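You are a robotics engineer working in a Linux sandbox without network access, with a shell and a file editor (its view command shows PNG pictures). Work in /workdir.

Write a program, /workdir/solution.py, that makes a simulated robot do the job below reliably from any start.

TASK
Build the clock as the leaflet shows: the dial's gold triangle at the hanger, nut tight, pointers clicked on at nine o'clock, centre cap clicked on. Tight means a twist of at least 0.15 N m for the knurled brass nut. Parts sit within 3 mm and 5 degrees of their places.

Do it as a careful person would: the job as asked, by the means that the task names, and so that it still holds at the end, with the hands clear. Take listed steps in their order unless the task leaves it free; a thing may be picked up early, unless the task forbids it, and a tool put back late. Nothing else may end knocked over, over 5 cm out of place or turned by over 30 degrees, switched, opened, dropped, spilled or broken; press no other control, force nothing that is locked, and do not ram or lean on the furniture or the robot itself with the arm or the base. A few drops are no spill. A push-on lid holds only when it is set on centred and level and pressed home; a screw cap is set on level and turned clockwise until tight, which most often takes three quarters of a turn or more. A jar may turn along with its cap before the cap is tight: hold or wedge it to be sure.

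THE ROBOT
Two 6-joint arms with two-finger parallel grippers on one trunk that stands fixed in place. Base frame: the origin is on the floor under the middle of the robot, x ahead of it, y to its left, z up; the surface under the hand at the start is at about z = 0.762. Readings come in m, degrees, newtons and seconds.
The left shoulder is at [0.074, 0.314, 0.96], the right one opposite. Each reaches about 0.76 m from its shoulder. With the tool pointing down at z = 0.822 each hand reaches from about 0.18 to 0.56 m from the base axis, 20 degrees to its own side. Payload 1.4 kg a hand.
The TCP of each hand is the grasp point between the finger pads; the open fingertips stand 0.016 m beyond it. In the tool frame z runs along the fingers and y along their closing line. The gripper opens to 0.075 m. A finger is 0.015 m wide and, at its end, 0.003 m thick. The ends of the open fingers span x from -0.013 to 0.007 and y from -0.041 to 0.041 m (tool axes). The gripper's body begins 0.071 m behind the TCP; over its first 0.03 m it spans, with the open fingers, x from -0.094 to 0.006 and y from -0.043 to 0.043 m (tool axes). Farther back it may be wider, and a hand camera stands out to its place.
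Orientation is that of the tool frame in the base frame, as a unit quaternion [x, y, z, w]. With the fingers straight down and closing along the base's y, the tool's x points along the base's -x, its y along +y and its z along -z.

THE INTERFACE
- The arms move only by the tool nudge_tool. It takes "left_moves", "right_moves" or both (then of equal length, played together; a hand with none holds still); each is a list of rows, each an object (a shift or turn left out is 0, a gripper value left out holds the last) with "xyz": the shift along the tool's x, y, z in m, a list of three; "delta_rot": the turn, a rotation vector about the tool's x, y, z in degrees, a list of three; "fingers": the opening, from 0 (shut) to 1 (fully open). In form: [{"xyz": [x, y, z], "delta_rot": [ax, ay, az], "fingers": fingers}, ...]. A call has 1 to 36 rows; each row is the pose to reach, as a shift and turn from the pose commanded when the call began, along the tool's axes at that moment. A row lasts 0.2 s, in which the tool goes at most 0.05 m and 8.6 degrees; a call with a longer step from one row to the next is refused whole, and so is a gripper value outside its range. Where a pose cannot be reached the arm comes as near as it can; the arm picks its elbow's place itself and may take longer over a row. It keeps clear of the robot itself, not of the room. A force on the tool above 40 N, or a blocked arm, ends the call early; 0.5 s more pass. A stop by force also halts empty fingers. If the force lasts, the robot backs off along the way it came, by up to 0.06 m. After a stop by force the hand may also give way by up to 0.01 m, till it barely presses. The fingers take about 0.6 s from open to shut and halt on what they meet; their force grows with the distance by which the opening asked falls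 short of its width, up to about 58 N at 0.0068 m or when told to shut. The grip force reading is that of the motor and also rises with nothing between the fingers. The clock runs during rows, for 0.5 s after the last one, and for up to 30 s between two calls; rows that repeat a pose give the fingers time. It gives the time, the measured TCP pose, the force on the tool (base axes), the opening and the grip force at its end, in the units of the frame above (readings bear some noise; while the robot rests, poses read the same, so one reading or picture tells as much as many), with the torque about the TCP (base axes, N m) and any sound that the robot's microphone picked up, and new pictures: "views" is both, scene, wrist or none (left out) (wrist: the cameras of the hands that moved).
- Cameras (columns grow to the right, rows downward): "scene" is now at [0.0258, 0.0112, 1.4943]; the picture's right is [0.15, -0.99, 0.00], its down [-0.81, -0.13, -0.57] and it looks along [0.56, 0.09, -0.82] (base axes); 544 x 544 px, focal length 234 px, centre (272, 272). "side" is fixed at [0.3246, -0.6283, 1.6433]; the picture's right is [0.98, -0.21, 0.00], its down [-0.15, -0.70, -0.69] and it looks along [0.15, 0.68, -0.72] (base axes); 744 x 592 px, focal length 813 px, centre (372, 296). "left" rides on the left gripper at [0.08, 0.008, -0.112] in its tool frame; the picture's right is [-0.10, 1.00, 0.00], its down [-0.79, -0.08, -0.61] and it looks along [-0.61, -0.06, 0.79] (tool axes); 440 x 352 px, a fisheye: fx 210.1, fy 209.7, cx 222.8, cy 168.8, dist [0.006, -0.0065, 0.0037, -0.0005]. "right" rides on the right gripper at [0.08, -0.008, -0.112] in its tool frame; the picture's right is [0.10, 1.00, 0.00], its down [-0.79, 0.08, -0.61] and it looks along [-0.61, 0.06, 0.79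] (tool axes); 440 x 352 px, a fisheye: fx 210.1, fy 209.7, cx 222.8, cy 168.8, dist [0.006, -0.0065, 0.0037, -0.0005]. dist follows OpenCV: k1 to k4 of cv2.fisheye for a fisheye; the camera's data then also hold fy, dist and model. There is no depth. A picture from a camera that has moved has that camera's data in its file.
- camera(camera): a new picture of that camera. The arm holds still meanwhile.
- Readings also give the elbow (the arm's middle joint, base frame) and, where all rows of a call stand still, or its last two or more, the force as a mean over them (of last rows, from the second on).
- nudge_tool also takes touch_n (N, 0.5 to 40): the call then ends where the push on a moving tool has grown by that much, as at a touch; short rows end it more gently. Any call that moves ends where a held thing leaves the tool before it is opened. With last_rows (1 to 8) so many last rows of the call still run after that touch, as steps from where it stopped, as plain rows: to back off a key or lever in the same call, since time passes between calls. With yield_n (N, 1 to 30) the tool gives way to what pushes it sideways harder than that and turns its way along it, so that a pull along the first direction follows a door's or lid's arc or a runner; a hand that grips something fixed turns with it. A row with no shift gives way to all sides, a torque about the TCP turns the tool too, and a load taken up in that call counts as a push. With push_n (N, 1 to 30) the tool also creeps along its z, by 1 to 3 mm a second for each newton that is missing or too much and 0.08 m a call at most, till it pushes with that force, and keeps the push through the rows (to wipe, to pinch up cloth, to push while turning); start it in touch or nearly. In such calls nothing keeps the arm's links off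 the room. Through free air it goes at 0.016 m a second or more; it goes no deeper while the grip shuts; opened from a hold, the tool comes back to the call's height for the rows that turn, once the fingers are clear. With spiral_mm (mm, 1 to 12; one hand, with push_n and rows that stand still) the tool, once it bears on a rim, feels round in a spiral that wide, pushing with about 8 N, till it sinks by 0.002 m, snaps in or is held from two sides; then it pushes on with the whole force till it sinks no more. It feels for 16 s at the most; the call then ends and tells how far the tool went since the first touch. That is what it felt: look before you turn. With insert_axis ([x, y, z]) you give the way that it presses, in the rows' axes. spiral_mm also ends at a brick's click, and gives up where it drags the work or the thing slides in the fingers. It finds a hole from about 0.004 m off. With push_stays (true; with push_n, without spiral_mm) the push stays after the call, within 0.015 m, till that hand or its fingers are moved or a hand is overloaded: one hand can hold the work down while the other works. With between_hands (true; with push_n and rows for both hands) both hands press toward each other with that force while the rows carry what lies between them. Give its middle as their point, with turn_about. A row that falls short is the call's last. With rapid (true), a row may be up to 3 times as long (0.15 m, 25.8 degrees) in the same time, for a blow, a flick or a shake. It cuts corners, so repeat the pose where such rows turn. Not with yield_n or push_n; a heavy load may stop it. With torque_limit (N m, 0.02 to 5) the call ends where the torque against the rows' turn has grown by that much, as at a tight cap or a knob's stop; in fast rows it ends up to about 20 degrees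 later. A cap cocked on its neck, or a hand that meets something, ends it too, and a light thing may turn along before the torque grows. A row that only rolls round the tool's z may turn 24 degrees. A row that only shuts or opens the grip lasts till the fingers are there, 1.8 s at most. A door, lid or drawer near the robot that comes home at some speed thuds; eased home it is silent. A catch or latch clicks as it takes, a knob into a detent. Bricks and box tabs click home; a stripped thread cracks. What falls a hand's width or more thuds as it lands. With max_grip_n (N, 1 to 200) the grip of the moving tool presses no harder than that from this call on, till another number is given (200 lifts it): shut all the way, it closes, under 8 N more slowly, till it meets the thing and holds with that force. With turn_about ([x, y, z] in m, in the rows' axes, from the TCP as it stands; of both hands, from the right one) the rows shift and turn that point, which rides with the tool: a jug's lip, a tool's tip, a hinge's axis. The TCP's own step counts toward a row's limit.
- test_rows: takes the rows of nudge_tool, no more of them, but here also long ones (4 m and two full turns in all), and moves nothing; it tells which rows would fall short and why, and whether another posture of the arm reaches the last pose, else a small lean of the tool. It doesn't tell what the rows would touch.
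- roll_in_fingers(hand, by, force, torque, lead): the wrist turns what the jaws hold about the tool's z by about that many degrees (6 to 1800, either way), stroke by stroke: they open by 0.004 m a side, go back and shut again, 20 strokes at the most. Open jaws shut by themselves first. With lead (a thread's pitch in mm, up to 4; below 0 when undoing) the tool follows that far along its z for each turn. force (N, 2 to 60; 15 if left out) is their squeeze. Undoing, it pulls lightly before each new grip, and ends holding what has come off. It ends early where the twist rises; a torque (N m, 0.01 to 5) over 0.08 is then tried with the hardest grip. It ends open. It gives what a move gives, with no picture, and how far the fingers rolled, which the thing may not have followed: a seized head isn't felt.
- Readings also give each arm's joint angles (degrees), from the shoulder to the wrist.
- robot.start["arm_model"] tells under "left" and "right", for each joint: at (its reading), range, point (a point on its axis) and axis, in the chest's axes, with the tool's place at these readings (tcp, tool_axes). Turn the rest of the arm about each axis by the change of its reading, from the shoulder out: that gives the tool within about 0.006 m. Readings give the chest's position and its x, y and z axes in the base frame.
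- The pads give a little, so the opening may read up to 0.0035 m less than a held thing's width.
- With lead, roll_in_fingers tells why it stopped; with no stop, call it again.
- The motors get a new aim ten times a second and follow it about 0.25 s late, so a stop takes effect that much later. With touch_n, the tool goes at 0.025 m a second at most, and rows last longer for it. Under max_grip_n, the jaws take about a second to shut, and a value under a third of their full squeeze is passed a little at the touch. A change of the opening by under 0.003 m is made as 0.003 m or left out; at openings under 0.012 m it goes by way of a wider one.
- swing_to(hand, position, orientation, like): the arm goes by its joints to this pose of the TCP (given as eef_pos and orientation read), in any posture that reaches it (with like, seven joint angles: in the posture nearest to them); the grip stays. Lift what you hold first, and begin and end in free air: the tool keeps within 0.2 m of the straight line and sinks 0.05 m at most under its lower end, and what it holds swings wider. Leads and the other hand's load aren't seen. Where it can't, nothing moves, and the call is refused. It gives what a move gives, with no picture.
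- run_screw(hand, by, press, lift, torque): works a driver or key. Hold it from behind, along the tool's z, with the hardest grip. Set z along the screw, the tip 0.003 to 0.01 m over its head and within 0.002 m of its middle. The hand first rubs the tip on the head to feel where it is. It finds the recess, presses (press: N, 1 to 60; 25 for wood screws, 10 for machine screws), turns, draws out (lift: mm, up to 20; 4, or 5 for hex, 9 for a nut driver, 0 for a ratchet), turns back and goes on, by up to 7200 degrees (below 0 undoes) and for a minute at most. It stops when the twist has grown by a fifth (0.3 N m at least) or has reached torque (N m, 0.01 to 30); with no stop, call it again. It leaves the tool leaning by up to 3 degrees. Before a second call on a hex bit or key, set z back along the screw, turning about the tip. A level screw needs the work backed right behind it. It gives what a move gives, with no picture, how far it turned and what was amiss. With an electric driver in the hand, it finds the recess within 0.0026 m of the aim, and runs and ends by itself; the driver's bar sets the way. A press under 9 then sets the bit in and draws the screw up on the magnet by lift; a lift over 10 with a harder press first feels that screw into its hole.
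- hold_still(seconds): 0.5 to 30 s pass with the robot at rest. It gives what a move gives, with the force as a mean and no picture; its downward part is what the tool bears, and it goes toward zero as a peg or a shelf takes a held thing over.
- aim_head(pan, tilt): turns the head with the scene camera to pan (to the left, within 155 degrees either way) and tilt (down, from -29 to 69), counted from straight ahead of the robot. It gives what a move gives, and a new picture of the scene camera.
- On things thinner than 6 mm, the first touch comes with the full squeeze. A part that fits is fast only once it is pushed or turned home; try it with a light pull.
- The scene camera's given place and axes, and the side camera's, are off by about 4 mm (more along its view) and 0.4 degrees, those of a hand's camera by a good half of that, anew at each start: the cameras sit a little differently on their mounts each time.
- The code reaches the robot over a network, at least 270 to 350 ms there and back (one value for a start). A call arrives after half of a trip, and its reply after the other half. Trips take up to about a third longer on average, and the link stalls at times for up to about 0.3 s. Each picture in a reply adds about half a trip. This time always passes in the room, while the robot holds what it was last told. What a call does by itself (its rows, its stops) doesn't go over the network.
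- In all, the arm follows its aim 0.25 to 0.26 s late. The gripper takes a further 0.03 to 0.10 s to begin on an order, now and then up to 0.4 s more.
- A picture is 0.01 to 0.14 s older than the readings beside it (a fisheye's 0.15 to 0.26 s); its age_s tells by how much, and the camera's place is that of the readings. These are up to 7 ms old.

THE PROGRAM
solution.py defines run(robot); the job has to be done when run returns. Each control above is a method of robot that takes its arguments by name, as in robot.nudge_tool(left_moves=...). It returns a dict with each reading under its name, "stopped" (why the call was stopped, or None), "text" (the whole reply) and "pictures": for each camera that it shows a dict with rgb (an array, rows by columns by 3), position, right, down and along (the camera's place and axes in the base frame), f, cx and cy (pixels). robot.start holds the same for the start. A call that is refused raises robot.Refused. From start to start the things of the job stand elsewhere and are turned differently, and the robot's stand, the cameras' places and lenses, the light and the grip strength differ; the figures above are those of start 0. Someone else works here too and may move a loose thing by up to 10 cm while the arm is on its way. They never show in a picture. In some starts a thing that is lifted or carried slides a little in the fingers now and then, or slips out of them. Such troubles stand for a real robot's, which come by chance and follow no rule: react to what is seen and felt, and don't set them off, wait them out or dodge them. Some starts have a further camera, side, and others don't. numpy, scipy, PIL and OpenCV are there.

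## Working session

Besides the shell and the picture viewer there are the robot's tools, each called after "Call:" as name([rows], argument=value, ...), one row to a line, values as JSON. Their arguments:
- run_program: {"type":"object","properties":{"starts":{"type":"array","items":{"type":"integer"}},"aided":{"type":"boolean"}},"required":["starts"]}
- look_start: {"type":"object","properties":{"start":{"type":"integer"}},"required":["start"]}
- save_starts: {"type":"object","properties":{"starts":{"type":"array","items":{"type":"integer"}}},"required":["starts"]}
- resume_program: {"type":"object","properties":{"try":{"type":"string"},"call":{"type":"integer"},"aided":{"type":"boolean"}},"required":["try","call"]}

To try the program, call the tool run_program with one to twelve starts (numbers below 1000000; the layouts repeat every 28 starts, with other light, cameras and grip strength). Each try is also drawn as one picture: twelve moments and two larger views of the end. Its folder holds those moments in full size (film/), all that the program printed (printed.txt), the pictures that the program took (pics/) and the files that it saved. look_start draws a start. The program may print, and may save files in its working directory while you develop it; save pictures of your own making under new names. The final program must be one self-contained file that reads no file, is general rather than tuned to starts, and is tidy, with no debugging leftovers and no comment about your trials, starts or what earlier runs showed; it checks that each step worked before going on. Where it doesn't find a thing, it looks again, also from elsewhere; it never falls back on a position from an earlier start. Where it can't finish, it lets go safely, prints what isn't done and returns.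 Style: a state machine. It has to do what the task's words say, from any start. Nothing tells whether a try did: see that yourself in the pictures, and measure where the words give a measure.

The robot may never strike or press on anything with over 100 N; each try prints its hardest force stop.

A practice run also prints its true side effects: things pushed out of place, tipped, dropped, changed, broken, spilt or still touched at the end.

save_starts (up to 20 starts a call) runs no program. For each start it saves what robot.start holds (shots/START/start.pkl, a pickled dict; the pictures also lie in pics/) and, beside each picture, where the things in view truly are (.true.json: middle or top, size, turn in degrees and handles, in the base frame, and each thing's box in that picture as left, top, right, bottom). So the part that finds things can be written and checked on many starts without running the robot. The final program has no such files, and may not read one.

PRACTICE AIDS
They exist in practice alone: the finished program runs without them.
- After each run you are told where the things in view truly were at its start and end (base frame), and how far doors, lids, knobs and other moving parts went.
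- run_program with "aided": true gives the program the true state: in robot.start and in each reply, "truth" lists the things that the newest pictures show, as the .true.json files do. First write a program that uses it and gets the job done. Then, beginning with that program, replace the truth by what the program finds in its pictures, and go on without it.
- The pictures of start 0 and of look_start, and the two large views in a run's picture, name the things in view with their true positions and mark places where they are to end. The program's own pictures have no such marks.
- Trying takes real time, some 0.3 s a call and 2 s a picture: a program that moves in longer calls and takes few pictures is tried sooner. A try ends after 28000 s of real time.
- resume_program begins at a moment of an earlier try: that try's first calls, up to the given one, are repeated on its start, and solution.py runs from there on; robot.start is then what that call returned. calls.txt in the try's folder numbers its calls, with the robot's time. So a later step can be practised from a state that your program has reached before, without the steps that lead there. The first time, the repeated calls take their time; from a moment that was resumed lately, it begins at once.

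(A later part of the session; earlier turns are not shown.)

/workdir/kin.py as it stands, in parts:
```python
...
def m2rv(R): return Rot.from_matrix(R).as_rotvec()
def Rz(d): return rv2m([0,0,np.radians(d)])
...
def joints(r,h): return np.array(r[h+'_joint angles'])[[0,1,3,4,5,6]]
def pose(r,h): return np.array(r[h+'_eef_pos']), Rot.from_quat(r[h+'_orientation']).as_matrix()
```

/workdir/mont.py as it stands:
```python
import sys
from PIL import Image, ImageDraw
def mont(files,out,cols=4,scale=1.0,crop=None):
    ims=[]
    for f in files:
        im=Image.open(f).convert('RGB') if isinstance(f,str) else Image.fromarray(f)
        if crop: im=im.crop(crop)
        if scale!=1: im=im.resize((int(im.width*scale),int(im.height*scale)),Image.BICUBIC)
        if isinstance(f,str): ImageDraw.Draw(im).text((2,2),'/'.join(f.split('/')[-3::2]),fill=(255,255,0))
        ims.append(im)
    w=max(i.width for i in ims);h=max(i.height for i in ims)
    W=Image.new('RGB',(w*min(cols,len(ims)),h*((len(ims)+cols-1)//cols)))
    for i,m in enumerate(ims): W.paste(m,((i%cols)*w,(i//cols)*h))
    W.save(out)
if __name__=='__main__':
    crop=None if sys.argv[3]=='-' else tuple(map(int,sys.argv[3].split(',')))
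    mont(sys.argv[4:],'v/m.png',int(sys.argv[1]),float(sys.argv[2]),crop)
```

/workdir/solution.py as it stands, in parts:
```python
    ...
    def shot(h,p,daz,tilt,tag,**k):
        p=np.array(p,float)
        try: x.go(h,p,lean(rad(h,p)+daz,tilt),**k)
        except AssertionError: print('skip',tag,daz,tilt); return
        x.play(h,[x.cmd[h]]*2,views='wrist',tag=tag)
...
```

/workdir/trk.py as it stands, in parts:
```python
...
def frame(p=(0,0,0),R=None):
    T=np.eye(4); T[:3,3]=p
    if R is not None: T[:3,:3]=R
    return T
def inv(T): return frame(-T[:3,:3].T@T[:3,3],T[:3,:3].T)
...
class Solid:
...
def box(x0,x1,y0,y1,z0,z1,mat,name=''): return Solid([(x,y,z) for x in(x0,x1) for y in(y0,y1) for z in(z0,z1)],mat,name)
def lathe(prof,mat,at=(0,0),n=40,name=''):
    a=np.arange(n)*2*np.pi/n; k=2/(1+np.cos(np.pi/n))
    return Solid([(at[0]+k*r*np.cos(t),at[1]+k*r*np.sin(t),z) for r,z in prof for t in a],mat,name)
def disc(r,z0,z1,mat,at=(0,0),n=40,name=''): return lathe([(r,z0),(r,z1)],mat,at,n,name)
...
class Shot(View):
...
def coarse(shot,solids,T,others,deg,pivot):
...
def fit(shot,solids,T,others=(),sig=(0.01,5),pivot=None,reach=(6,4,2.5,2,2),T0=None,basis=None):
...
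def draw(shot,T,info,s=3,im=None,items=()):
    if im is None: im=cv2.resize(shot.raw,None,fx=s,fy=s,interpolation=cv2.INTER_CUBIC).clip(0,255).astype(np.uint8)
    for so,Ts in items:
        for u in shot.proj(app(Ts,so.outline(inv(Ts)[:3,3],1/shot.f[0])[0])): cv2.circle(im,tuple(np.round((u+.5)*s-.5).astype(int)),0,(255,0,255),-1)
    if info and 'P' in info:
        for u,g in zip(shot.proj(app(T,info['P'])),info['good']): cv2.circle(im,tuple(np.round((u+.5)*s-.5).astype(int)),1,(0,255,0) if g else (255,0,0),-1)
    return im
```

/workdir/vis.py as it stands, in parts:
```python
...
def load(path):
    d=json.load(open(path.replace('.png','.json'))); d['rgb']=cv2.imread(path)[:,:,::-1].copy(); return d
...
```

```bash
cd /workdir; cat > models.py <<'EOF'
from trk import *
from functools import lru_cache
@lru_cache(None)
def gripper(w):
    out=[]
    for s in (1,-1):
        f=lambda pts:[(x,s*(w/2+y),z) for x,y,z in pts]
        mid=[(.006,0,-.0104),(.006,.0075,-.0104),(-.0269,.0004,-.0104),(-.0269,.004,-.0104)]
        out.append(Solid(f([(x,y,.016) for x in(.006,-.0063) for y in(.00015,.00277)]+mid),'grip'))
        out.append(Solid(f(mid+[(.009,.0208,-.05),(.009,.004,-.05),(-.05,.004,-.05),(-.05,.012,-.05)]),'grip'))
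    return out+[box(-.094,.010,-w/2-.032,w/2+.032,-.07,-.048,'grip'),box(-.094,.012,-.055,.055,-.13,-.06,'grip')]
def rbox(h,r,z0,z1,mat):
    a=np.radians([0,45,90]); pts=[]
    for sx in(1,-1):
        for sy in(1,-1):
            for t in a:
                for rr,z in((r,z0),(r,z1-r),(r*.707,z1-r*.293),(0,z1)): pts.append((sx*(h-r+rr*np.cos(t)),sy*(h-r+rr*np.sin(t)),z))
    return Solid(pts,mat)
HP=dict(hb=.0425,zb=-.008,zp=-.070,hm=.028,rm=.0015,r1=.004,z1=.0205,r2=.0027,z2=.029,r3=.0019,z3=.037,r4=.0012,z4=.042)
def holder(p=HP,arg=None):
    return [box(-p['hb'],p['hb'],-p['hb'],p['hb'],p['zp'],p['zb'],'wood'),rbox(p['hm'],p['rm'],p['zb'],0,'black'),
      lathe([(p['r1'],0),(p['r1'],p['z1']-.0012),(p['r2'],p['z1'])],'brass',n=20),disc(p['r2'],p['z1'],p['z2'],'white',n=16),disc(p['r3'],p['z2'],p['z3'],'brass',n=16),disc(p['r4'],p['z3'],p['z4'],'steel',n=12),
      box(.028,.098,-.007,.007,-.005,-.003,'steel')]
BP=dict(t=.008,sx=.05,sy=-.09,sr=.016,s0=.009,s1=.013,wx=-.045,wy=-.09,wr=.0107,w0=.009,w1=.011,dx=.01,dy=.04,dr=.075,d0=.046,d1=.052,pr=.028,
        nx=.05,ny=.075,nr=.0125,n0=.009,n1=.017,cx=-.045,cy=.075,cr=.0065,c0=.009,c1=.015,c2=.019,hx=.05,hy=-.067,mx=-.066,my=-.03,hr=.008,h0=.009,h1=.016,
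        hl=.044,ml=.063,hw=.0055,mw=.005,hk=.028,mk=.042,rw=.003,tw=.0006,bt=.002)
def board(p): return box(-.1,.1,-.12,.12,-p['t'],0,'wood')
def dboard(p=BP,arg=None):
    return [board(p),disc(p['sr'],p['s0'],p['s1'],'black',(p['sx'],p['sy'])),disc(p['wr'],p['w0'],p['w1'],'brass',(p['wx'],p['wy'])),disc(p['dr'],p['d0'],p['d1'],'teal',(p['dx'],p['dy']),n=90),disc(p['pr'],0,p['d0'],'wood',(p['dx'],p['dy']))]
def blade(p,c,at,d):
    d=np.array(d,float); e=np.array([-d[1],d[0]])
    return Solid([(*(at+d*l+e*s*w),z) for l,w in((.006,p['rw']),(p[c+'k'],p[c+'w']),(p[c+'l'],p['tw'])) for s in(1,-1) for z in(p['h0'],p['h0']+p['bt'])],'black')
def hboard(p=BP,arg=None):
    H=np.array([p['hx'],p['hy']]);M=np.array([p['mx'],p['my']]); k=p['c2']-p['c1']
    return [board(p),disc(p['nr'],p['n0'],p['n1'],'brass',(p['nx'],p['ny'])),lathe([(p['cr'],p['c0'])]+[(p['cr']*np.cos(a),p['c1']+k*np.sin(a)) for a in np.radians([0,25,50,75,89])],'brass',(p['cx'],p['cy']),24),
      disc(p['hr'],p['h0'],p['h1'],'black',H),blade(p,'h',H,(0,1)),disc(p['hr'],p['h0'],p['h1'],'black',M),blade(p,'m',M,(1,0))]
def tool_cam(shot,r,h):
    """calibrated camera->tool from an open-finger picture"""
    from kin import pose
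    T0=inv(shot.T)@frame(*pose(r,h)); g=gripper(r[h+'_gripper_width']); pr=np.diag(1/np.r_[[.003]*3,[np.radians(.23)]*3]**2)
    T,i=fit(shot,g[:4],T0,[(s,T0) for s in g[4:]],basis=pr,pivot=np.zeros(3),reach=(10,7,4,3,2,2)); return inv(T),i
EOF
cat > t2.py <<'EOF'
from bundle import *
from models import *
from kin import *
from mont import mont
import pickle,sys,time
np.set_printoptions(precision=1,suppress=True,linewidth=170)
G={'holder':[],'dboard':[],'hboard':[]}; ims=[]
def truthT(r,st,tag,sy):
    T={t['name']:t for t in st}; T.update({t['name']:t for t in r['truth']})
    if tag=='holder': return frame([.53,sy,.818])
    n,off=('black rubber spacer',(.05,-.09,0)) if tag=='dboard' else ('knurled brass nut',(.05,.075,0))
    n2,off2=('brass washer',(-.045,-.09,0)) if tag=='dboard' else ('brass centre cap',(-.045,.075,0))
    R=Rz(T[n]['yaw']+90); c=np.array(T[n]['centre'])-R@off; c[2]=.748; return frame(c,R)
out=[]
for run,sy in (('008_start2',.01),('008_start3',.06),('008_start26',.06)):
    L=pickle.load(open(f'runs/{run}/log.pkl','rb'))
    import json; st=json.load(open(f"shots/{run.split('start')[1]}/pics/000_side.true.json"))['things']
    for h in ('left','right'):
        r=[r for r in L if r['tag']=='fing' and h in r['pictures']][0]; Ttc,i=tool_cam(Shot(r['pictures'][h]),r,h)
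        for r in L:
            if r['tag'] in G and h in r['pictures']:
                sh=Shot(r['pictures'][h]); Tt=frame(*pose(r,h)); To=truthT(r,st,r['tag'],sy); T0=inv(Tt@Ttc)@To
                so={'holder':holder,'dboard':dboard,'hboard':hboard}[r['tag']](); oth=[(s,inv(Ttc)) for s in gripper(.075)]
                tcp=inv(Ttc)[:3,3]; t=time.time()
                T=coarse(sh,so,T0,oth,8,tcp); T,i=fit(sh,so,T,oth,sig=(.02,8),pivot=tcp)
                E=To@inv(T)@inv(Ttc)
                print(run[4:],h[0],r['tag'],'%.2f %.2f'%(i['share'],i['rms']),'dp',(E[:3,3]-Tt[:3,3])*1e3,'dR tool',np.degrees(m2rv(Tt[:3,:3].T@E[:3,:3])),'q',joints(r,h),'dq',joints(r,h)-r['qc'][h],'%.2fs'%(time.time()-t))
                out.append(dict(run=run,h=h,tag=r['tag'],sh=sh,T=T,oth=oth,info=i,tcp=tcp,Tt=Tt,E=E,q=joints(r,h),qc=r['qc'][h],t=r['clock']))
pickle.dump(out,open('v/fits.pkl','wb'))
mont([draw(o['sh'],o['T'],o['info'],2) for o in out if o['run']=='008_start2'][1::4],'v/a.png',2)
EOF
time python3 t2.py | grep -v start26
```

```text
start2 l dboard 0.82 0.47 dp [-5.2  2.1 -2.6] dR tool [ 1.3  0.9 -2.2] q [10.2 35.9 76.8 45.9 91.2  1. ] dq [ 0.2 -1.1  0.6 -0.9  1.2  1. ] 0.14s
start2 l dboard 0.86 0.35 dp [-1.2  5.8 -3.2] dR tool [ 1.6  2.6 -1.8] q [11.2 43.2 80.8 27.3 99.8 18.5] dq [-0.3 -1.7 -0.7  1.8 -0.9 -0.7] 0.13s
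start2 l dboard 0.82 0.35 dp [-2.5  5.9 -3.4] dR tool [ 2.   2.5 -2.3] q [ 11.4  28.1 113.2  11.7  96.6  10.5] dq [-0.3  1.9 -0.5  1.1  1.   0.8] 0.16s
start2 l dboard 0.79 0.43 dp [-5.   0.6 -4.2] dR tool [ 1.4 -0.1 -2.5] q [ 10.9  32.7  93.6  38.   85.9 -18.6] dq [ 0.4 -1.7  1.9 -1.7  1.   0.8] 0.13s
start2 l dboard 0.82 0.47 dp [-4.3 -1.7  0.9] dR tool [ 2.   1.1 -2.6] q [-5.5 37.  85.5 33.6 89.  -0.7] dq [ 0.1 -1.5  1.   1.6 -1.  -0.7] 0.13s
start2 l dboard 0.75 0.34 dp [-1.3  1.9 -1.8] dR tool [ 1.4  2.6 -2.1] q [ -3.2  37.1  86.3  22.8 101.5  17.8] dq [-0.5 -1.6 -1.   1.7 -1.2 -1. ] 0.09s
start2 l dboard 0.75 0.46 dp [-4.9  3.6 -5. ] dR tool [ 1.3  1.1 -2.5] q [ 9.6 33.4 82.8 40.6 91.1  0.5] dq [-0.4  1.9  1.4 -1.5  1.1  0.5] 0.11s
start2 l holder 0.90 0.39 dp [-1.1  9.5 -2.9] dR tool [ 1.4  3.8 -2.4] q [31.5 41.9 68.  36.  90.8  0.6] dq [-0.2 -1.1  0.2  1.8  0.8  0.6] 0.12s
start2 l holder 0.90 0.44 dp [-0.2  9.3 -5.5] dR tool [ 0.7  3.5 -1.7] q [ 34.6  45.8  64.1  37.7 107.3  27.5] dq [-0.5 -1.4  1.  -1.7 -1.1 -0.9] 0.12s
start2 l holder 0.84 0.45 dp [-1.8  8.  -3.1] dR tool [ 2.9  2.1 -2.5] q [ 28.7  45.5  64.5  37.9  72.6 -27.6] dq [ 0.4 -1.7  1.4 -1.4  1.   0.8] 0.14s
start2 l holder 0.85 0.41 dp [-2.1 10.4 -4.6] dR tool [ 1.8  3.7 -2.6] q [31.1 45.5 69.2 32.6 88.8 -0.9] dq [-0.6  1.9 -1.   1.4 -1.2 -0.9] 0.14s
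start2 l holder 0.78 0.38 dp [-2.5 11.  -6.7] dR tool [ 2.   3.3 -2.6] q [31.2 38.3 86.9 12.2 89.1 -0.7] dq [-0.5  1.9 -0.6  1.  -0.9 -0.7] 0.13s
start2 l holder 0.88 0.37 dp [-0.1  9.3 -1.9] dR tool [ 1.9  3.6 -2.5] q [31.1 54.2 45.8 53.2 88.9 -0.6] dq [-0.6 -1.8  1.1 -1.1 -1.1 -0.6] 0.11s
start2 r hboard 0.97 0.34 dp [-2.7  0.6  0.3] dR tool [0.4 0.8 2.1] q [ 8.8 43.6 64.7 49.9 91.3  1. ] dq [ 0.8 -1.8  0.9 -0.9  1.3  1. ] 0.13s
start2 r hboard 0.88 0.31 dp [-2.1 -3.8 -0.9] dR tool [0.1 1.3 2.5] q [ 10.7  49.4  77.   18.9  81.5 -13.3] dq [-0.2 -2.  -0.2  1.3  1.   0.6] 0.14s
start2 r hboard 0.91 0.36 dp [-2.3  1.2 -2.2] dR tool [0.  1.4 2.5] q [ -2.3  49.2  82.8  16.1  81.3 -13.5] dq [-0.3  1.  -0.6  1.6  0.9  0.4] 0.22s
start2 r hboard 0.97 0.31 dp [-3.7 -1.4 -1.9] dR tool [0.4 1.3 2.9] q [ -0.5  34.4 111.6   3.   81.2 -13.8] dq [-0.6  2.  -0.6  1.4  1.   0.5] 0.19s
start2 r hboard 0.94 0.35 dp [-3.  -3.1 -1.4] dR tool [0.5 1.3 2.6] q [ 13.3  34.5 109.9   2.9  81.1 -13.5] dq [ 0.   0.5  1.1 -0.5  0.8  0.7] 0.15s
start2 r hboard 0.97 0.32 dp [-2.1 -2.3  0.5] dR tool [0.4 1.  2.3] q [15.  40.8 90.2 27.5 88.8 -0.7] dq [-0.4 -1.5  1.  -1.  -1.2 -0.7] 0.16s
start2 r hboard 0.97 0.35 dp [-2.1  1.6  0.7] dR tool [0.2 0.9 2.3] q [ 2.6 46.4 79.6 37.1 89.2 -0.4] dq [ 0.4 -2.1  1.8 -1.6 -0.8 -0.4] 0.19s
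start2 r hboard 0.90 0.39 dp [-1.9  2.  -2. ] dR tool [-0.2  1.2  2.8] q [ -4.8  50.   82.5   9.1  67.5 -25.4] dq [ 0.4 -1.8  1.6  1.2  1.4  1. ] 0.16s
start2 r hboard 0.94 0.34 dp [-2.7 -2.4 -1.6] dR tool [0.3 1.1 2.4] q [14.9 23.2 97.8 23.7 88.6 -0.9] dq [-0.5  1.4 -0.6 -1.2 -1.4 -0.9] 0.09s
start2 r holder 0.89 0.44 dp [-2.4 -4.2 -1.5] dR tool [0.6 2.3 1.8] q [32.8 35.8 83.4 16.8 89.1  0.1] dq [-0.6 -1.9  1.7  1.2 -0.9  0.1] 0.10s
start2 r holder 0.85 0.40 dp [-3.7 -2.7 -2.2] dR tool [0.1 2.5 1.7] q [ 30.1  38.7  81.5  16.5  74.7 -16.5] dq [ 0.2 -1.7  1.4 -0.5  1.1  0.6] 0.09s
start2 r holder 0.87 0.44 dp [-1.1 -4.4 -3. ] dR tool [0.7 1.5 1.7] q [ 36.4  38.8  81.8  15.2 105.1  16.4] dq [-0.5 -1.6  1.7 -1.8 -1.3 -0.7] 0.09s
start2 r holder 0.89 0.41 dp [-3.2 -1.6 -1.6] dR tool [0.6 2.2 1.7] q [33.8 42.  72.5 25.7 90.9  0.7] dq [ 0.4 -1.7  1.2 -1.3  0.9  0.7] 0.10s
start3 l dboard 0.79 0.43 dp [-4.4 -3.7  7.3] dR tool [-3.5 -5.   1.9] q [ 5.8 32.1 83.3 43.3 90.7  0.7] dq [ 0.2 -1.5  1.6 -1.4  0.7  0.7] 0.15s
start3 l dboard 0.80 0.37 dp [-3.7 -3.3 10.9] dR tool [-2.1 -4.7  1.1] q [ 7.5 40.4 86.1 24.2 99.8 18.3] dq [-0.2 -1.4 -0.9  1.1 -1.  -0.9] 0.10s
start3 l dboard 0.76 0.43 dp [-4.  -1.6 11.5] dR tool [-2.  -4.5  1.3] q [  6.9  25.1 117.2  10.2  96.3  10.9] dq [ 0.3  1.5 -0.4  0.9  0.7  1.1] 0.15s
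start3 l dboard 0.73 0.38 dp [-4.2 -4.1  3.2] dR tool [-5.9 -4.   2.1] q [  5.8  29.9  98.1  36.5  85.8 -18.7] dq [ 0.5 -1.6  1.7 -1.5  0.9  0.7] 0.13s
start3 l dboard 0.77 0.49 dp [-6.9 -1.5  9.1] dR tool [-3.6 -4.6  1.3] q [-9.6 37.7 85.2 33.1 89.2 -0.7] dq [ 0.3 -0.8  0.7  1.1 -0.8 -0.7] 0.15s
start3 l dboard 0.69 0.31 dp [-5.4 -1.3 12.4] dR tool [-2.  -4.7  0.9] q [ -7.2  37.5  86.7  22.  101.9  18. ] dq [-0.4 -1.1 -0.7  0.9 -0.8 -0.8] 0.07s
start3 l dboard 0.79 0.46 dp [-5.4 -3.7  4.3] dR tool [-4.8 -5.7  1.5] q [ 5.5 30.  88.2 38.6 90.9  1. ] dq [-0.1  1.8  1.8 -1.7  0.9  1. ] 0.12s
start3 l holder 0.89 0.43 dp [-3.  -6.  13.2] dR tool [-3.5 -3.2  1.3] q [26.9 35.6 79.2 31.5 90.   0.8] dq [-0.1 -1.3  1.1  1.5  0.   0.8] 0.08s
start3 l holder 0.91 0.44 dp [-4.4 -7.4 13.4] dR tool [-1.4 -4.7  0.4] q [ 30.2  39.4  75.5  33.2 107.8  27.6] dq [-0.4 -1.4  1.3 -1.5 -0.7 -0.9] 0.08s
start3 l holder 0.86 0.45 dp [-1.7 -8.3 10.5] dR tool [-4.8 -0.5  2.9] q [ 23.8  40.   75.7  33.2  72.4 -27.7] dq [ 0.3 -0.8  1.5 -1.5  0.9  0.8] 0.12s
start3 l holder 0.84 0.47 dp [-2.8 -6.3 11.7] dR tool [-3.5 -3.   1.5] q [26.6 39.4 79.4 28.4 89.2 -1. ] dq [-0.4  1.7 -0.9  1.3 -0.8 -1. ] 0.12s
start3 l holder 0.79 0.46 dp [-4.2 -5.4 13.6] dR tool [-3.6 -2.9  1.2] q [26.6 33.1 95.1  9.  89.1 -0.6] dq [-0.4  1.8 -0.6  1.  -0.9 -0.6] 0.09s
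start3 l holder 0.90 0.41 dp [-1.3 -7.5 10.9] dR tool [-3.6 -3.   1.6] q [26.8 45.7 62.  45.7 89.6 -0.8] dq [-0.2 -1.7  1.7 -1.6 -0.4 -0.8] 0.12s
start3 r hboard 0.97 0.34 dp [-2.5 -6.4 -6.8] dR tool [1.7 5.6 0.8] q [13.8 45.  63.6 50.2 91.   0.9] dq [-0.5 -1.2  1.1 -1.1  1.   0.9] 0.12s
start3 r hboard 0.86 0.33 dp [ -1.3  -8.9 -12.5] dR tool [-0.1  6.2  1.6] q [ 16.4  50.8  74.9  19.7  81.5 -13.3] dq [-0.6 -1.5 -0.6  1.3  1.   0.6] 0.13s
start3 r hboard 0.75 0.36 dp [ -2.1   0.8 -14. ] dR tool [-0.5  6.1  0.9] q [  4.2  50.4  82.   15.7  80.6 -13.8] dq [ 0.1  2.2 -1.5  1.2  0.2  0.1] 0.18s
start3 r hboard 0.84 0.27 dp [ -1.7  -3.9 -12.9] dR tool [-0.1  6.   1.3] q [  5.7  34.6 111.    3.3  80.6 -14. ] dq [-0.9  2.1 -1.   1.6  0.4  0.3] 0.17s
start3 r hboard 0.52 0.41 dp [ -1.1  -0.1 -10.7] dR tool [3.5 7.5 1. ] q [ 19.6  34.7 109.    3.2  81.1 -13.4] dq [ 0.  -0.2  1.8 -0.9  0.8  0.8] 0.14s
start3 r hboard 0.44 0.37 dp [ -4.3 -16.2   1.4] dR tool [2.2 6.  0.3] q [21.4 41.6 89.2 27.5 89.  -0.9] dq [-0.3 -1.8  2.  -1.9 -1.  -0.9] 0.17s
start3 r hboard 0.46 0.36 dp [-1.1 -4.6  0.1] dR tool [-2.5  6.3  1.2] q [ 8.6 47.2 78.4 37.9 89.2 -0.9] dq [ 0.2 -1.4  0.9 -1.  -0.8 -0.9] 0.16s
start3 r hboard 0.62 0.36 dp [ 11.5   5.3 -21.6] dR tool [-2.7  6.   2.7] q [  1.   50.3  82.1   9.3  67.2 -25.6] dq [ 0.4 -1.5  1.1  1.4  1.1  0.8] 0.14s
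start3 r hboard 0.57 0.43 dp [  4.9 -19.9 -10.9] dR tool [-2.3  6.8 -0.2] q [21.6 24.8 96.2 23.8 89.  -0.8] dq [-0.1  1.9 -0.5 -1.5 -1.  -0.8] 0.10s
start3 r holder 0.90 0.42 dp [  3.9 -13.7 -16.6] dR tool [1.3 7.1 0.6] q [37.3 42.6 72.1 21.4 89.7  0.2] dq [-0.1 -2.   2.2  0.9 -0.3  0.2] 0.10s
start3 r holder 0.88 0.43 dp [  2.4 -10.9 -17.6] dR tool [-0.5  6.9  1.7] q [ 34.5  45.7  69.4  20.9  74.5 -16.1] dq [ 0.4 -1.7  1.6 -1.3  0.8  0.9] 0.09s
start3 r holder 0.88 0.46 dp [  5.  -13.9 -17.5] dR tool [ 2.6  6.1 -1. ] q [ 40.2  46.1  69.7  20.3 105.   16. ] dq [-0.6 -1.3  1.9 -1.8 -1.2 -0.9] 0.10s
start3 r holder 0.92 0.39 dp [  2.1 -12.  -14.5] dR tool [1.4 7.  0.3] q [37.8 50.  58.4 31.9 91.   0.8] dq [ 0.4 -1.8  1.5 -1.4  1.   0.8] 0.10s
real	0m13.890s
user	0m13.044s
sys	0m2.958s
```

View /workdir/v/a.png

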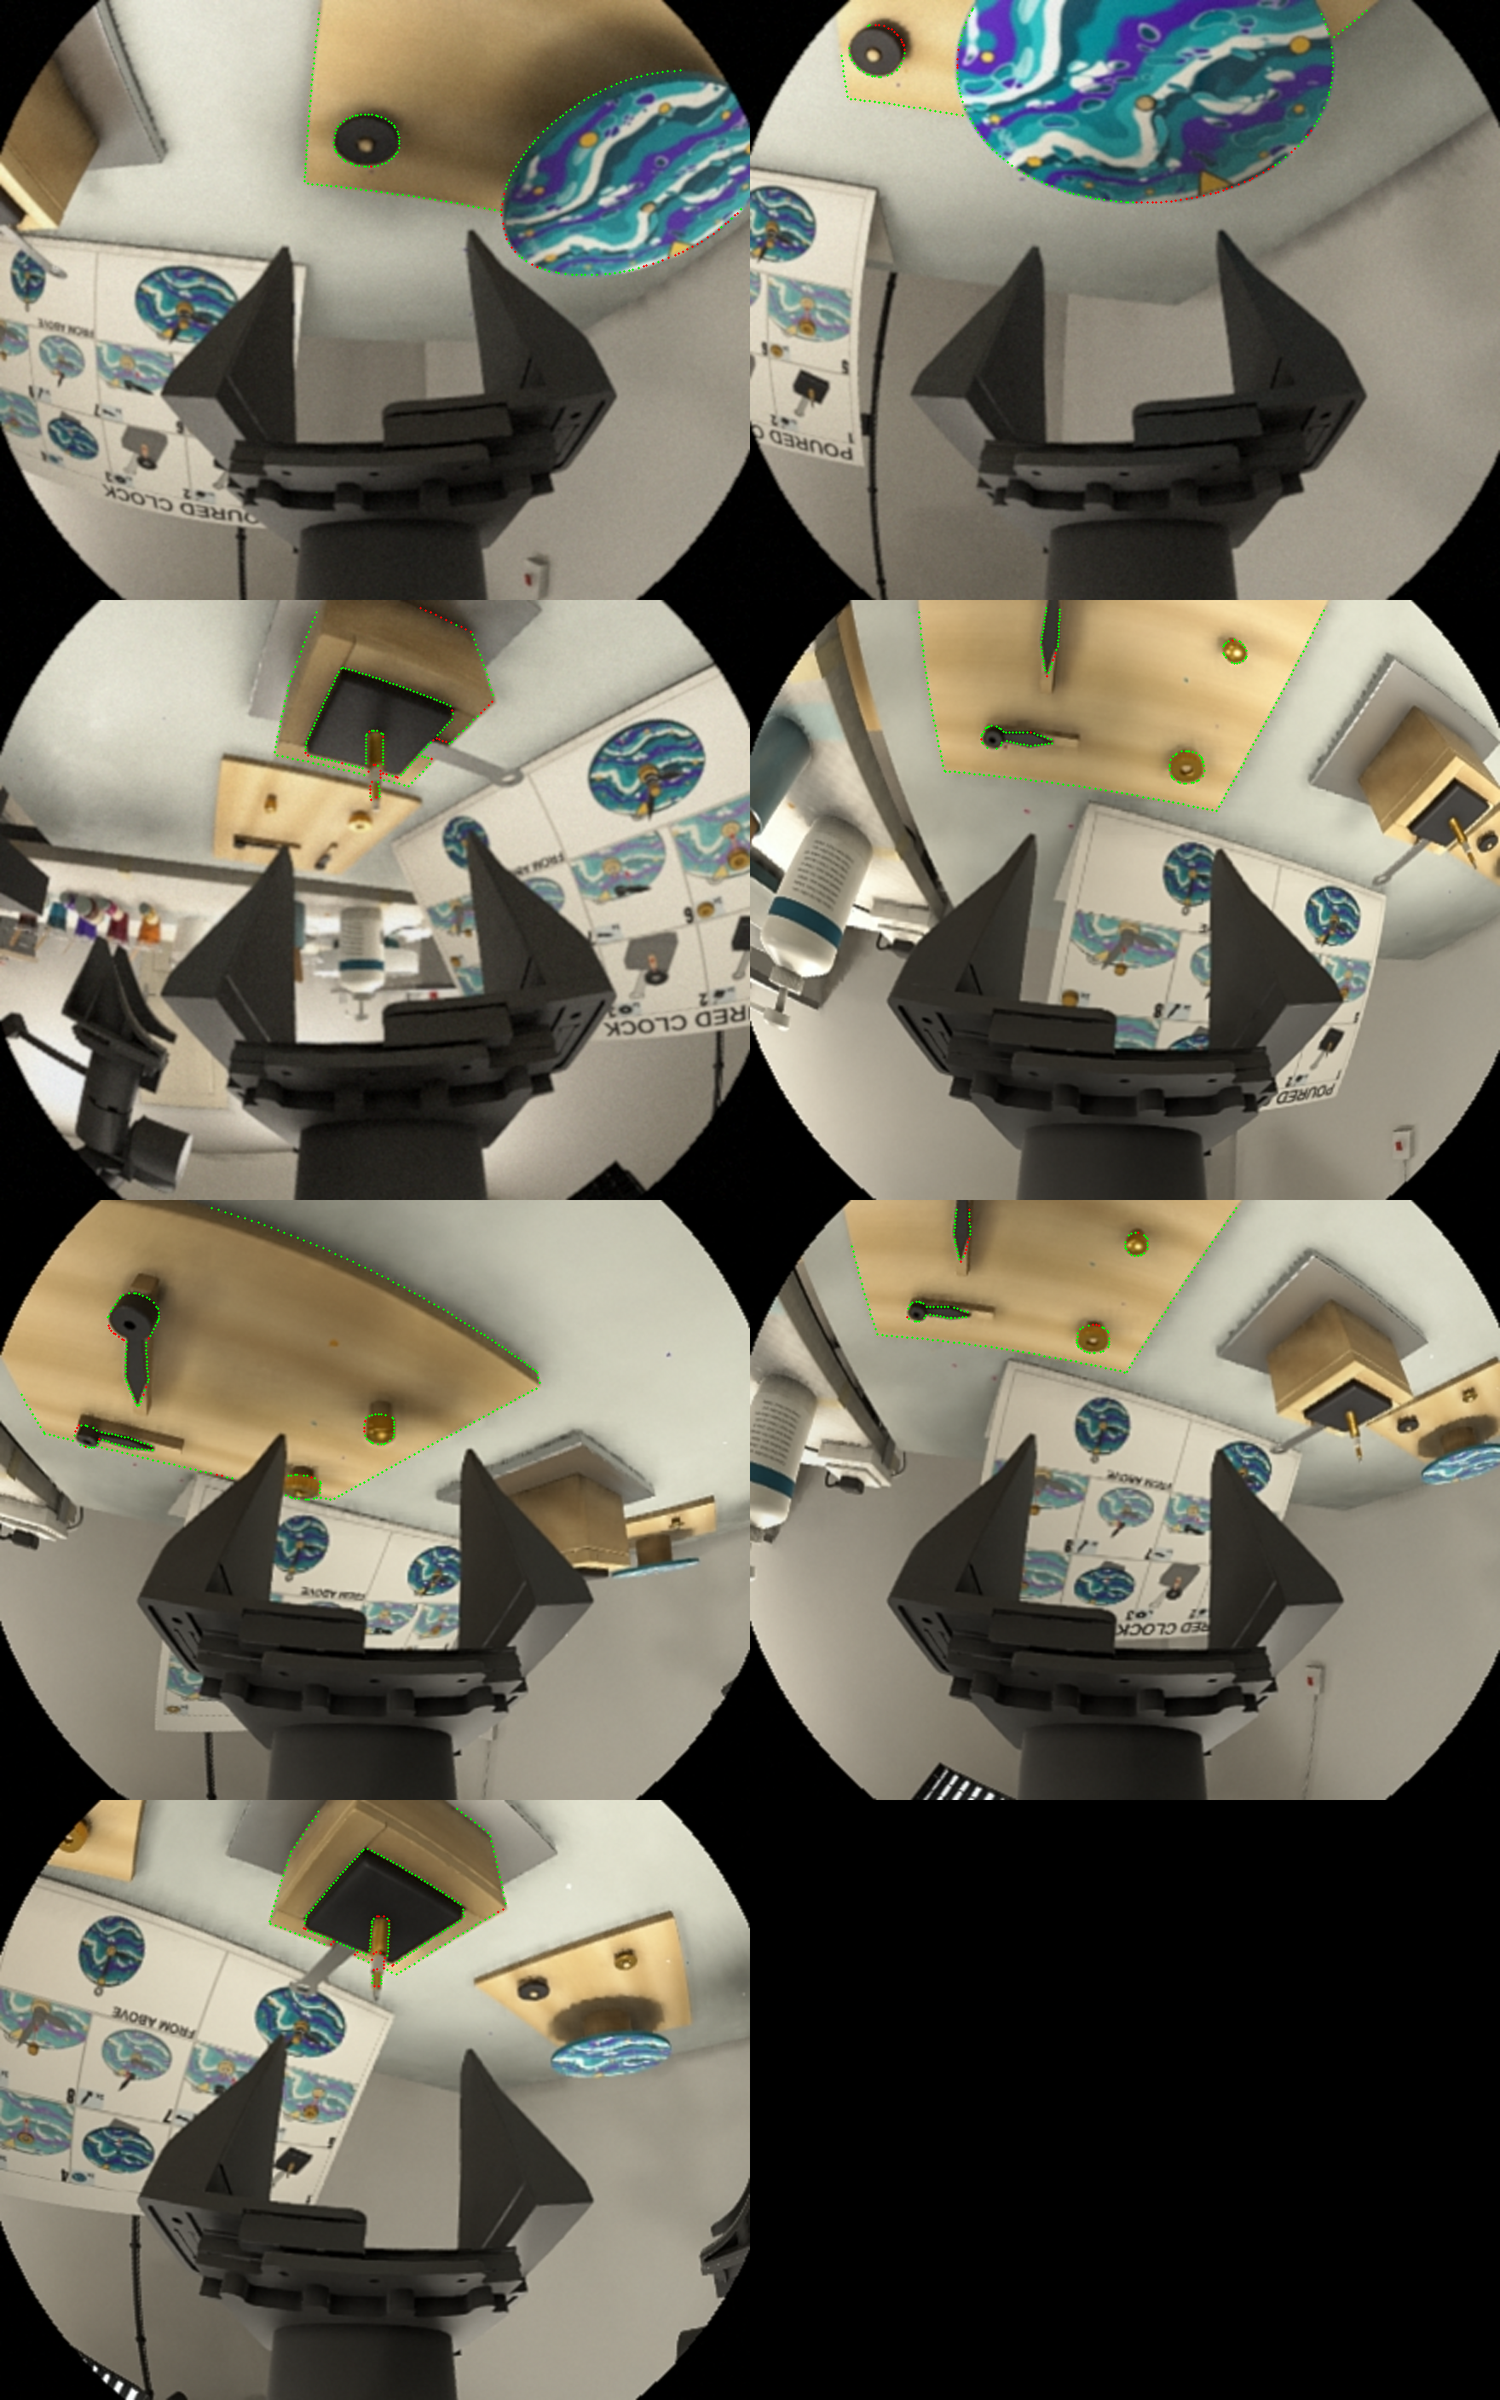

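```bash
cd /workdir; ls; wc -l *.py
```

```text
__pycache__
bundle.py
ex.py
kin.py
models.py
mont.py
pics
runs
shots
solution.py
start0
t1.py
t2.py
trk.py
v
vis.py
   39 bundle.py
   37 ex.py
   37 kin.py
   41 models.py
   17 mont.py
   45 solution.py
   34 t1.py
   30 t2.py
  127 trk.py
   28 vis.py
  435 total
```

```bash
cd /workdir; cat kin.py ex.py vis.py
```

```text
import numpy as np
from scipy.spatial.transform import Rotation as Rot
def rv2m(v): return Rot.from_rotvec(v).as_matrix()
def m2rv(R): return Rot.from_matrix(R).as_rotvec()
def Rz(d): return rv2m([0,0,np.radians(d)])
def Ry(d): return rv2m([0,np.radians(d),0])
def Rx(d): return rv2m([np.radians(d),0,0])
DOWN=np.diag([-1.,1,-1])
def lean(az,tilt): return Rz(az)@Ry(-tilt)@DOWN
class Chain:
    def __init__(s,start,hand):
        m=start['arm_model'][hand]; k=[0,1,3,4,5,6]
        c=np.array(start['chest position'])
        s.at=np.array(m['at'])[k]; s.rng=np.array(m['range'])[k]
        s.pt=np.array(m['point'])[k]+[0,0,0.96]; a=np.array(m['axis'])[k]; s.ax=a/np.linalg.norm(a,axis=1)[:,None]
        s.p=np.array(m['tcp'])+[0,0,0.96]; s.R=Rot.from_matrix(np.array(m['tool_axes']).T).as_matrix()
    def fk(s,q,jac=False):
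        R=np.eye(3);t=np.zeros(3);A=[];P=[]
        for i in range(6):
            A.append(R@s.ax[i]);P.append(R@s.pt[i]+t)
            Ri=rv2m(s.ax[i]*np.radians(q[i]-s.at[i])); t=t+R@(s.pt[i]-Ri@s.pt[i]); R=R@Ri
        p=R@s.p+t;Rt=R@s.R
        if not jac: return p,Rt
        A=np.array(A);P=np.array(P)
        return p,Rt,np.vstack([np.cross(A,p-P).T,A.T]),P
    def ik(s,p,R,q0,it=60,clip=True):
        q=np.array(q0,float)
        for _ in range(it):
            p1,R1,J,_=s.fk(q,True)
            e=np.r_[p-p1,0.2*m2rv(R@R1.T)]; J=J*np.array([1,1,1,.2,.2,.2])[:,None]
            if np.linalg.norm(e)<1e-6: break
            dq=np.degrees(np.linalg.solve(J.T@J+1e-5*np.eye(6),J.T@e)); dq*=min(1,15/np.abs(dq).max())
            q=q+dq
            if clip: q=np.clip(q,s.rng[:,0],s.rng[:,1])
        return q,np.linalg.norm(e)
def joints(r,h): return np.array(r[h+'_joint angles'])[[0,1,3,4,5,6]]
def pose(r,h): return np.array(r[h+'_eef_pos']), Rot.from_quat(r[h+'_orientation']).as_matrix()
import numpy as np, pickle
from kin import *
np.set_printoptions(precision=2,suppress=True,linewidth=170)
ST=None
class X:
    def __init__(s,robot,st=None):
        s.robot=robot; s.r=robot.start; s.log=[]
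        st=st or robot.start
        s.C={h:Chain(st,h) for h in ('left','right')}
        s.cmd={h:pose(s.r,h) for h in s.C}; s.q={h:joints(s.r,h) for h in s.C}
    def rec(s,r,tag):
        s.r=r; s.log.append(dict(r,tag=tag,cmd=dict(s.cmd),qc=dict(s.q))); return r
    def swing(s,h,p,R):
        q,e=s.C[h].ik(np.array(p),R,s.q[h]); assert e<1e-3,(p,e,q)
        like=list(np.insert(q,2,0.))
        r=s.robot.swing_to(hand=h,position=list(map(float,p)),orientation=list(Rot.from_matrix(R).as_quat()),like=like)
        s.cmd[h]=(np.array(p),R); s.q[h]=q; return s.rec(r,'swing')
    def play(s,h,poses,fingers=None,tag='',**k):
        p0,R0=s.cmd[h]
        rows=[dict(xyz=list(R0.T@(p-p0)),delta_rot=list(np.degrees(m2rv(R0.T@R)))) for p,R in poses]
        if fingers is not None:
            for o in rows: o['fingers']=fingers
        r=s.robot.nudge_tool(**{h+'_moves':rows},**k)
        s.cmd[h]=poses[-1]; s.q[h]=s.C[h].ik(*poses[-1],s.q[h])[0]
        if r['stopped']: print('STOP',r['stopped'])
        return s.rec(r,tag)
    def go(s,h,p,R,step=0.03,rstep=6,**k):
        p=np.array(p,float); p0,R0=s.cmd[h]; rv=m2rv(R0.T@R)
        q,e=s.C[h].ik(p,R,s.q[h]); assert e<1e-3,(p,e,q)
        n=int(max(1,np.ceil(np.linalg.norm(p-p0)/step),np.ceil(np.degrees(np.linalg.norm(rv))/rstep)))
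        return s.play(h,[(p0+(p-p0)*i/n,R0@rv2m(rv*i/n)) for i in range(1,n+1)],**k)
    def goq(s,h,qs,**k): return s.play(h,[s.C[h].fk(q) for q in qs],**k)
    def qm(s,h): return s.C[h].ik(*pose(s.r,h),joints(s.r,h),clip=False)[0]
    def show(s,h,t=''):
        p,R=pose(s.r,h)
        print(t,h,s.r['clock'],'dp',(p-s.cmd[h][0])*1e3,'dq',joints(s.r,h)-s.q[h],'F',s.r[h+'_force'])
    def save(s): pickle.dump(s.log,open('log.pkl','wb'))
import numpy as np, cv2, json
from scipy.ndimage import map_coordinates
from kin import rv2m,m2rv,Rz
def load(path):
    d=json.load(open(path.replace('.png','.json'))); d['rgb']=cv2.imread(path)[:,:,::-1].copy(); return d
class View:
    def __init__(s,pic):
        s.rgb=np.asarray(pic['rgb'],np.float32); s.f=np.array([pic['f'],pic.get('fy',pic['f'])]); s.c=np.array([pic['cx'],pic['cy']])-0.5
        s.k=pic.get('dist'); s.p=np.array(pic['position'],float)
        u,_,vt=np.linalg.svd(np.array([pic['right'],pic['down'],pic['along']]).T); s.R=u@vt
    def proj(s,X):
        if s.k is None: return X[...,:2]/X[...,2:]*s.f+s.c
        r=np.maximum(np.hypot(X[...,0],X[...,1]),1e-12); t=np.arctan2(r,X[...,2]); t2=t*t; k=s.k
        return X[...,:2]*(t*(1+t2*(k[0]+t2*(k[1]+t2*(k[2]+t2*k[3]))))/r)[...,None]*s.f+s.c
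    def ray(s,uv):
        a=(np.asarray(uv,float)-s.c)/s.f
        if s.k is None:
            d=np.concatenate([a,np.ones(a.shape[:-1]+(1,))],-1); return d/np.linalg.norm(d,axis=-1,keepdims=True)
        r=np.maximum(np.hypot(a[...,0],a[...,1]),1e-12); t=r.copy(); k=s.k
        for _ in range(5): t2=t*t; t=r/(1+t2*(k[0]+t2*(k[1]+t2*(k[2]+t2*k[3]))))
        return np.concatenate([a*(np.sin(t)/r)[...,None],np.cos(t)[...,None]],-1)
    def w2i(s,P): return s.proj((np.asarray(P)-s.p)@s.R)
    def plane(s,uv,z):
        d=s.ray(uv)@s.R.T; return s.p+d*((z-s.p[2])/d[...,2])[...,None]
    def topdown(s,x0,x1,y0,y1,z,res):
        xs=np.arange(x1,x0,-res); ys=np.arange(y1,y0,-res)
        P=np.stack(np.broadcast_arrays(xs[:,None],ys[None,:],z),-1); uv=s.w2i(P).astype(np.float32)
        return cv2.remap(s.rgb,uv[...,0],uv[...,1],cv2.INTER_CUBIC)
```

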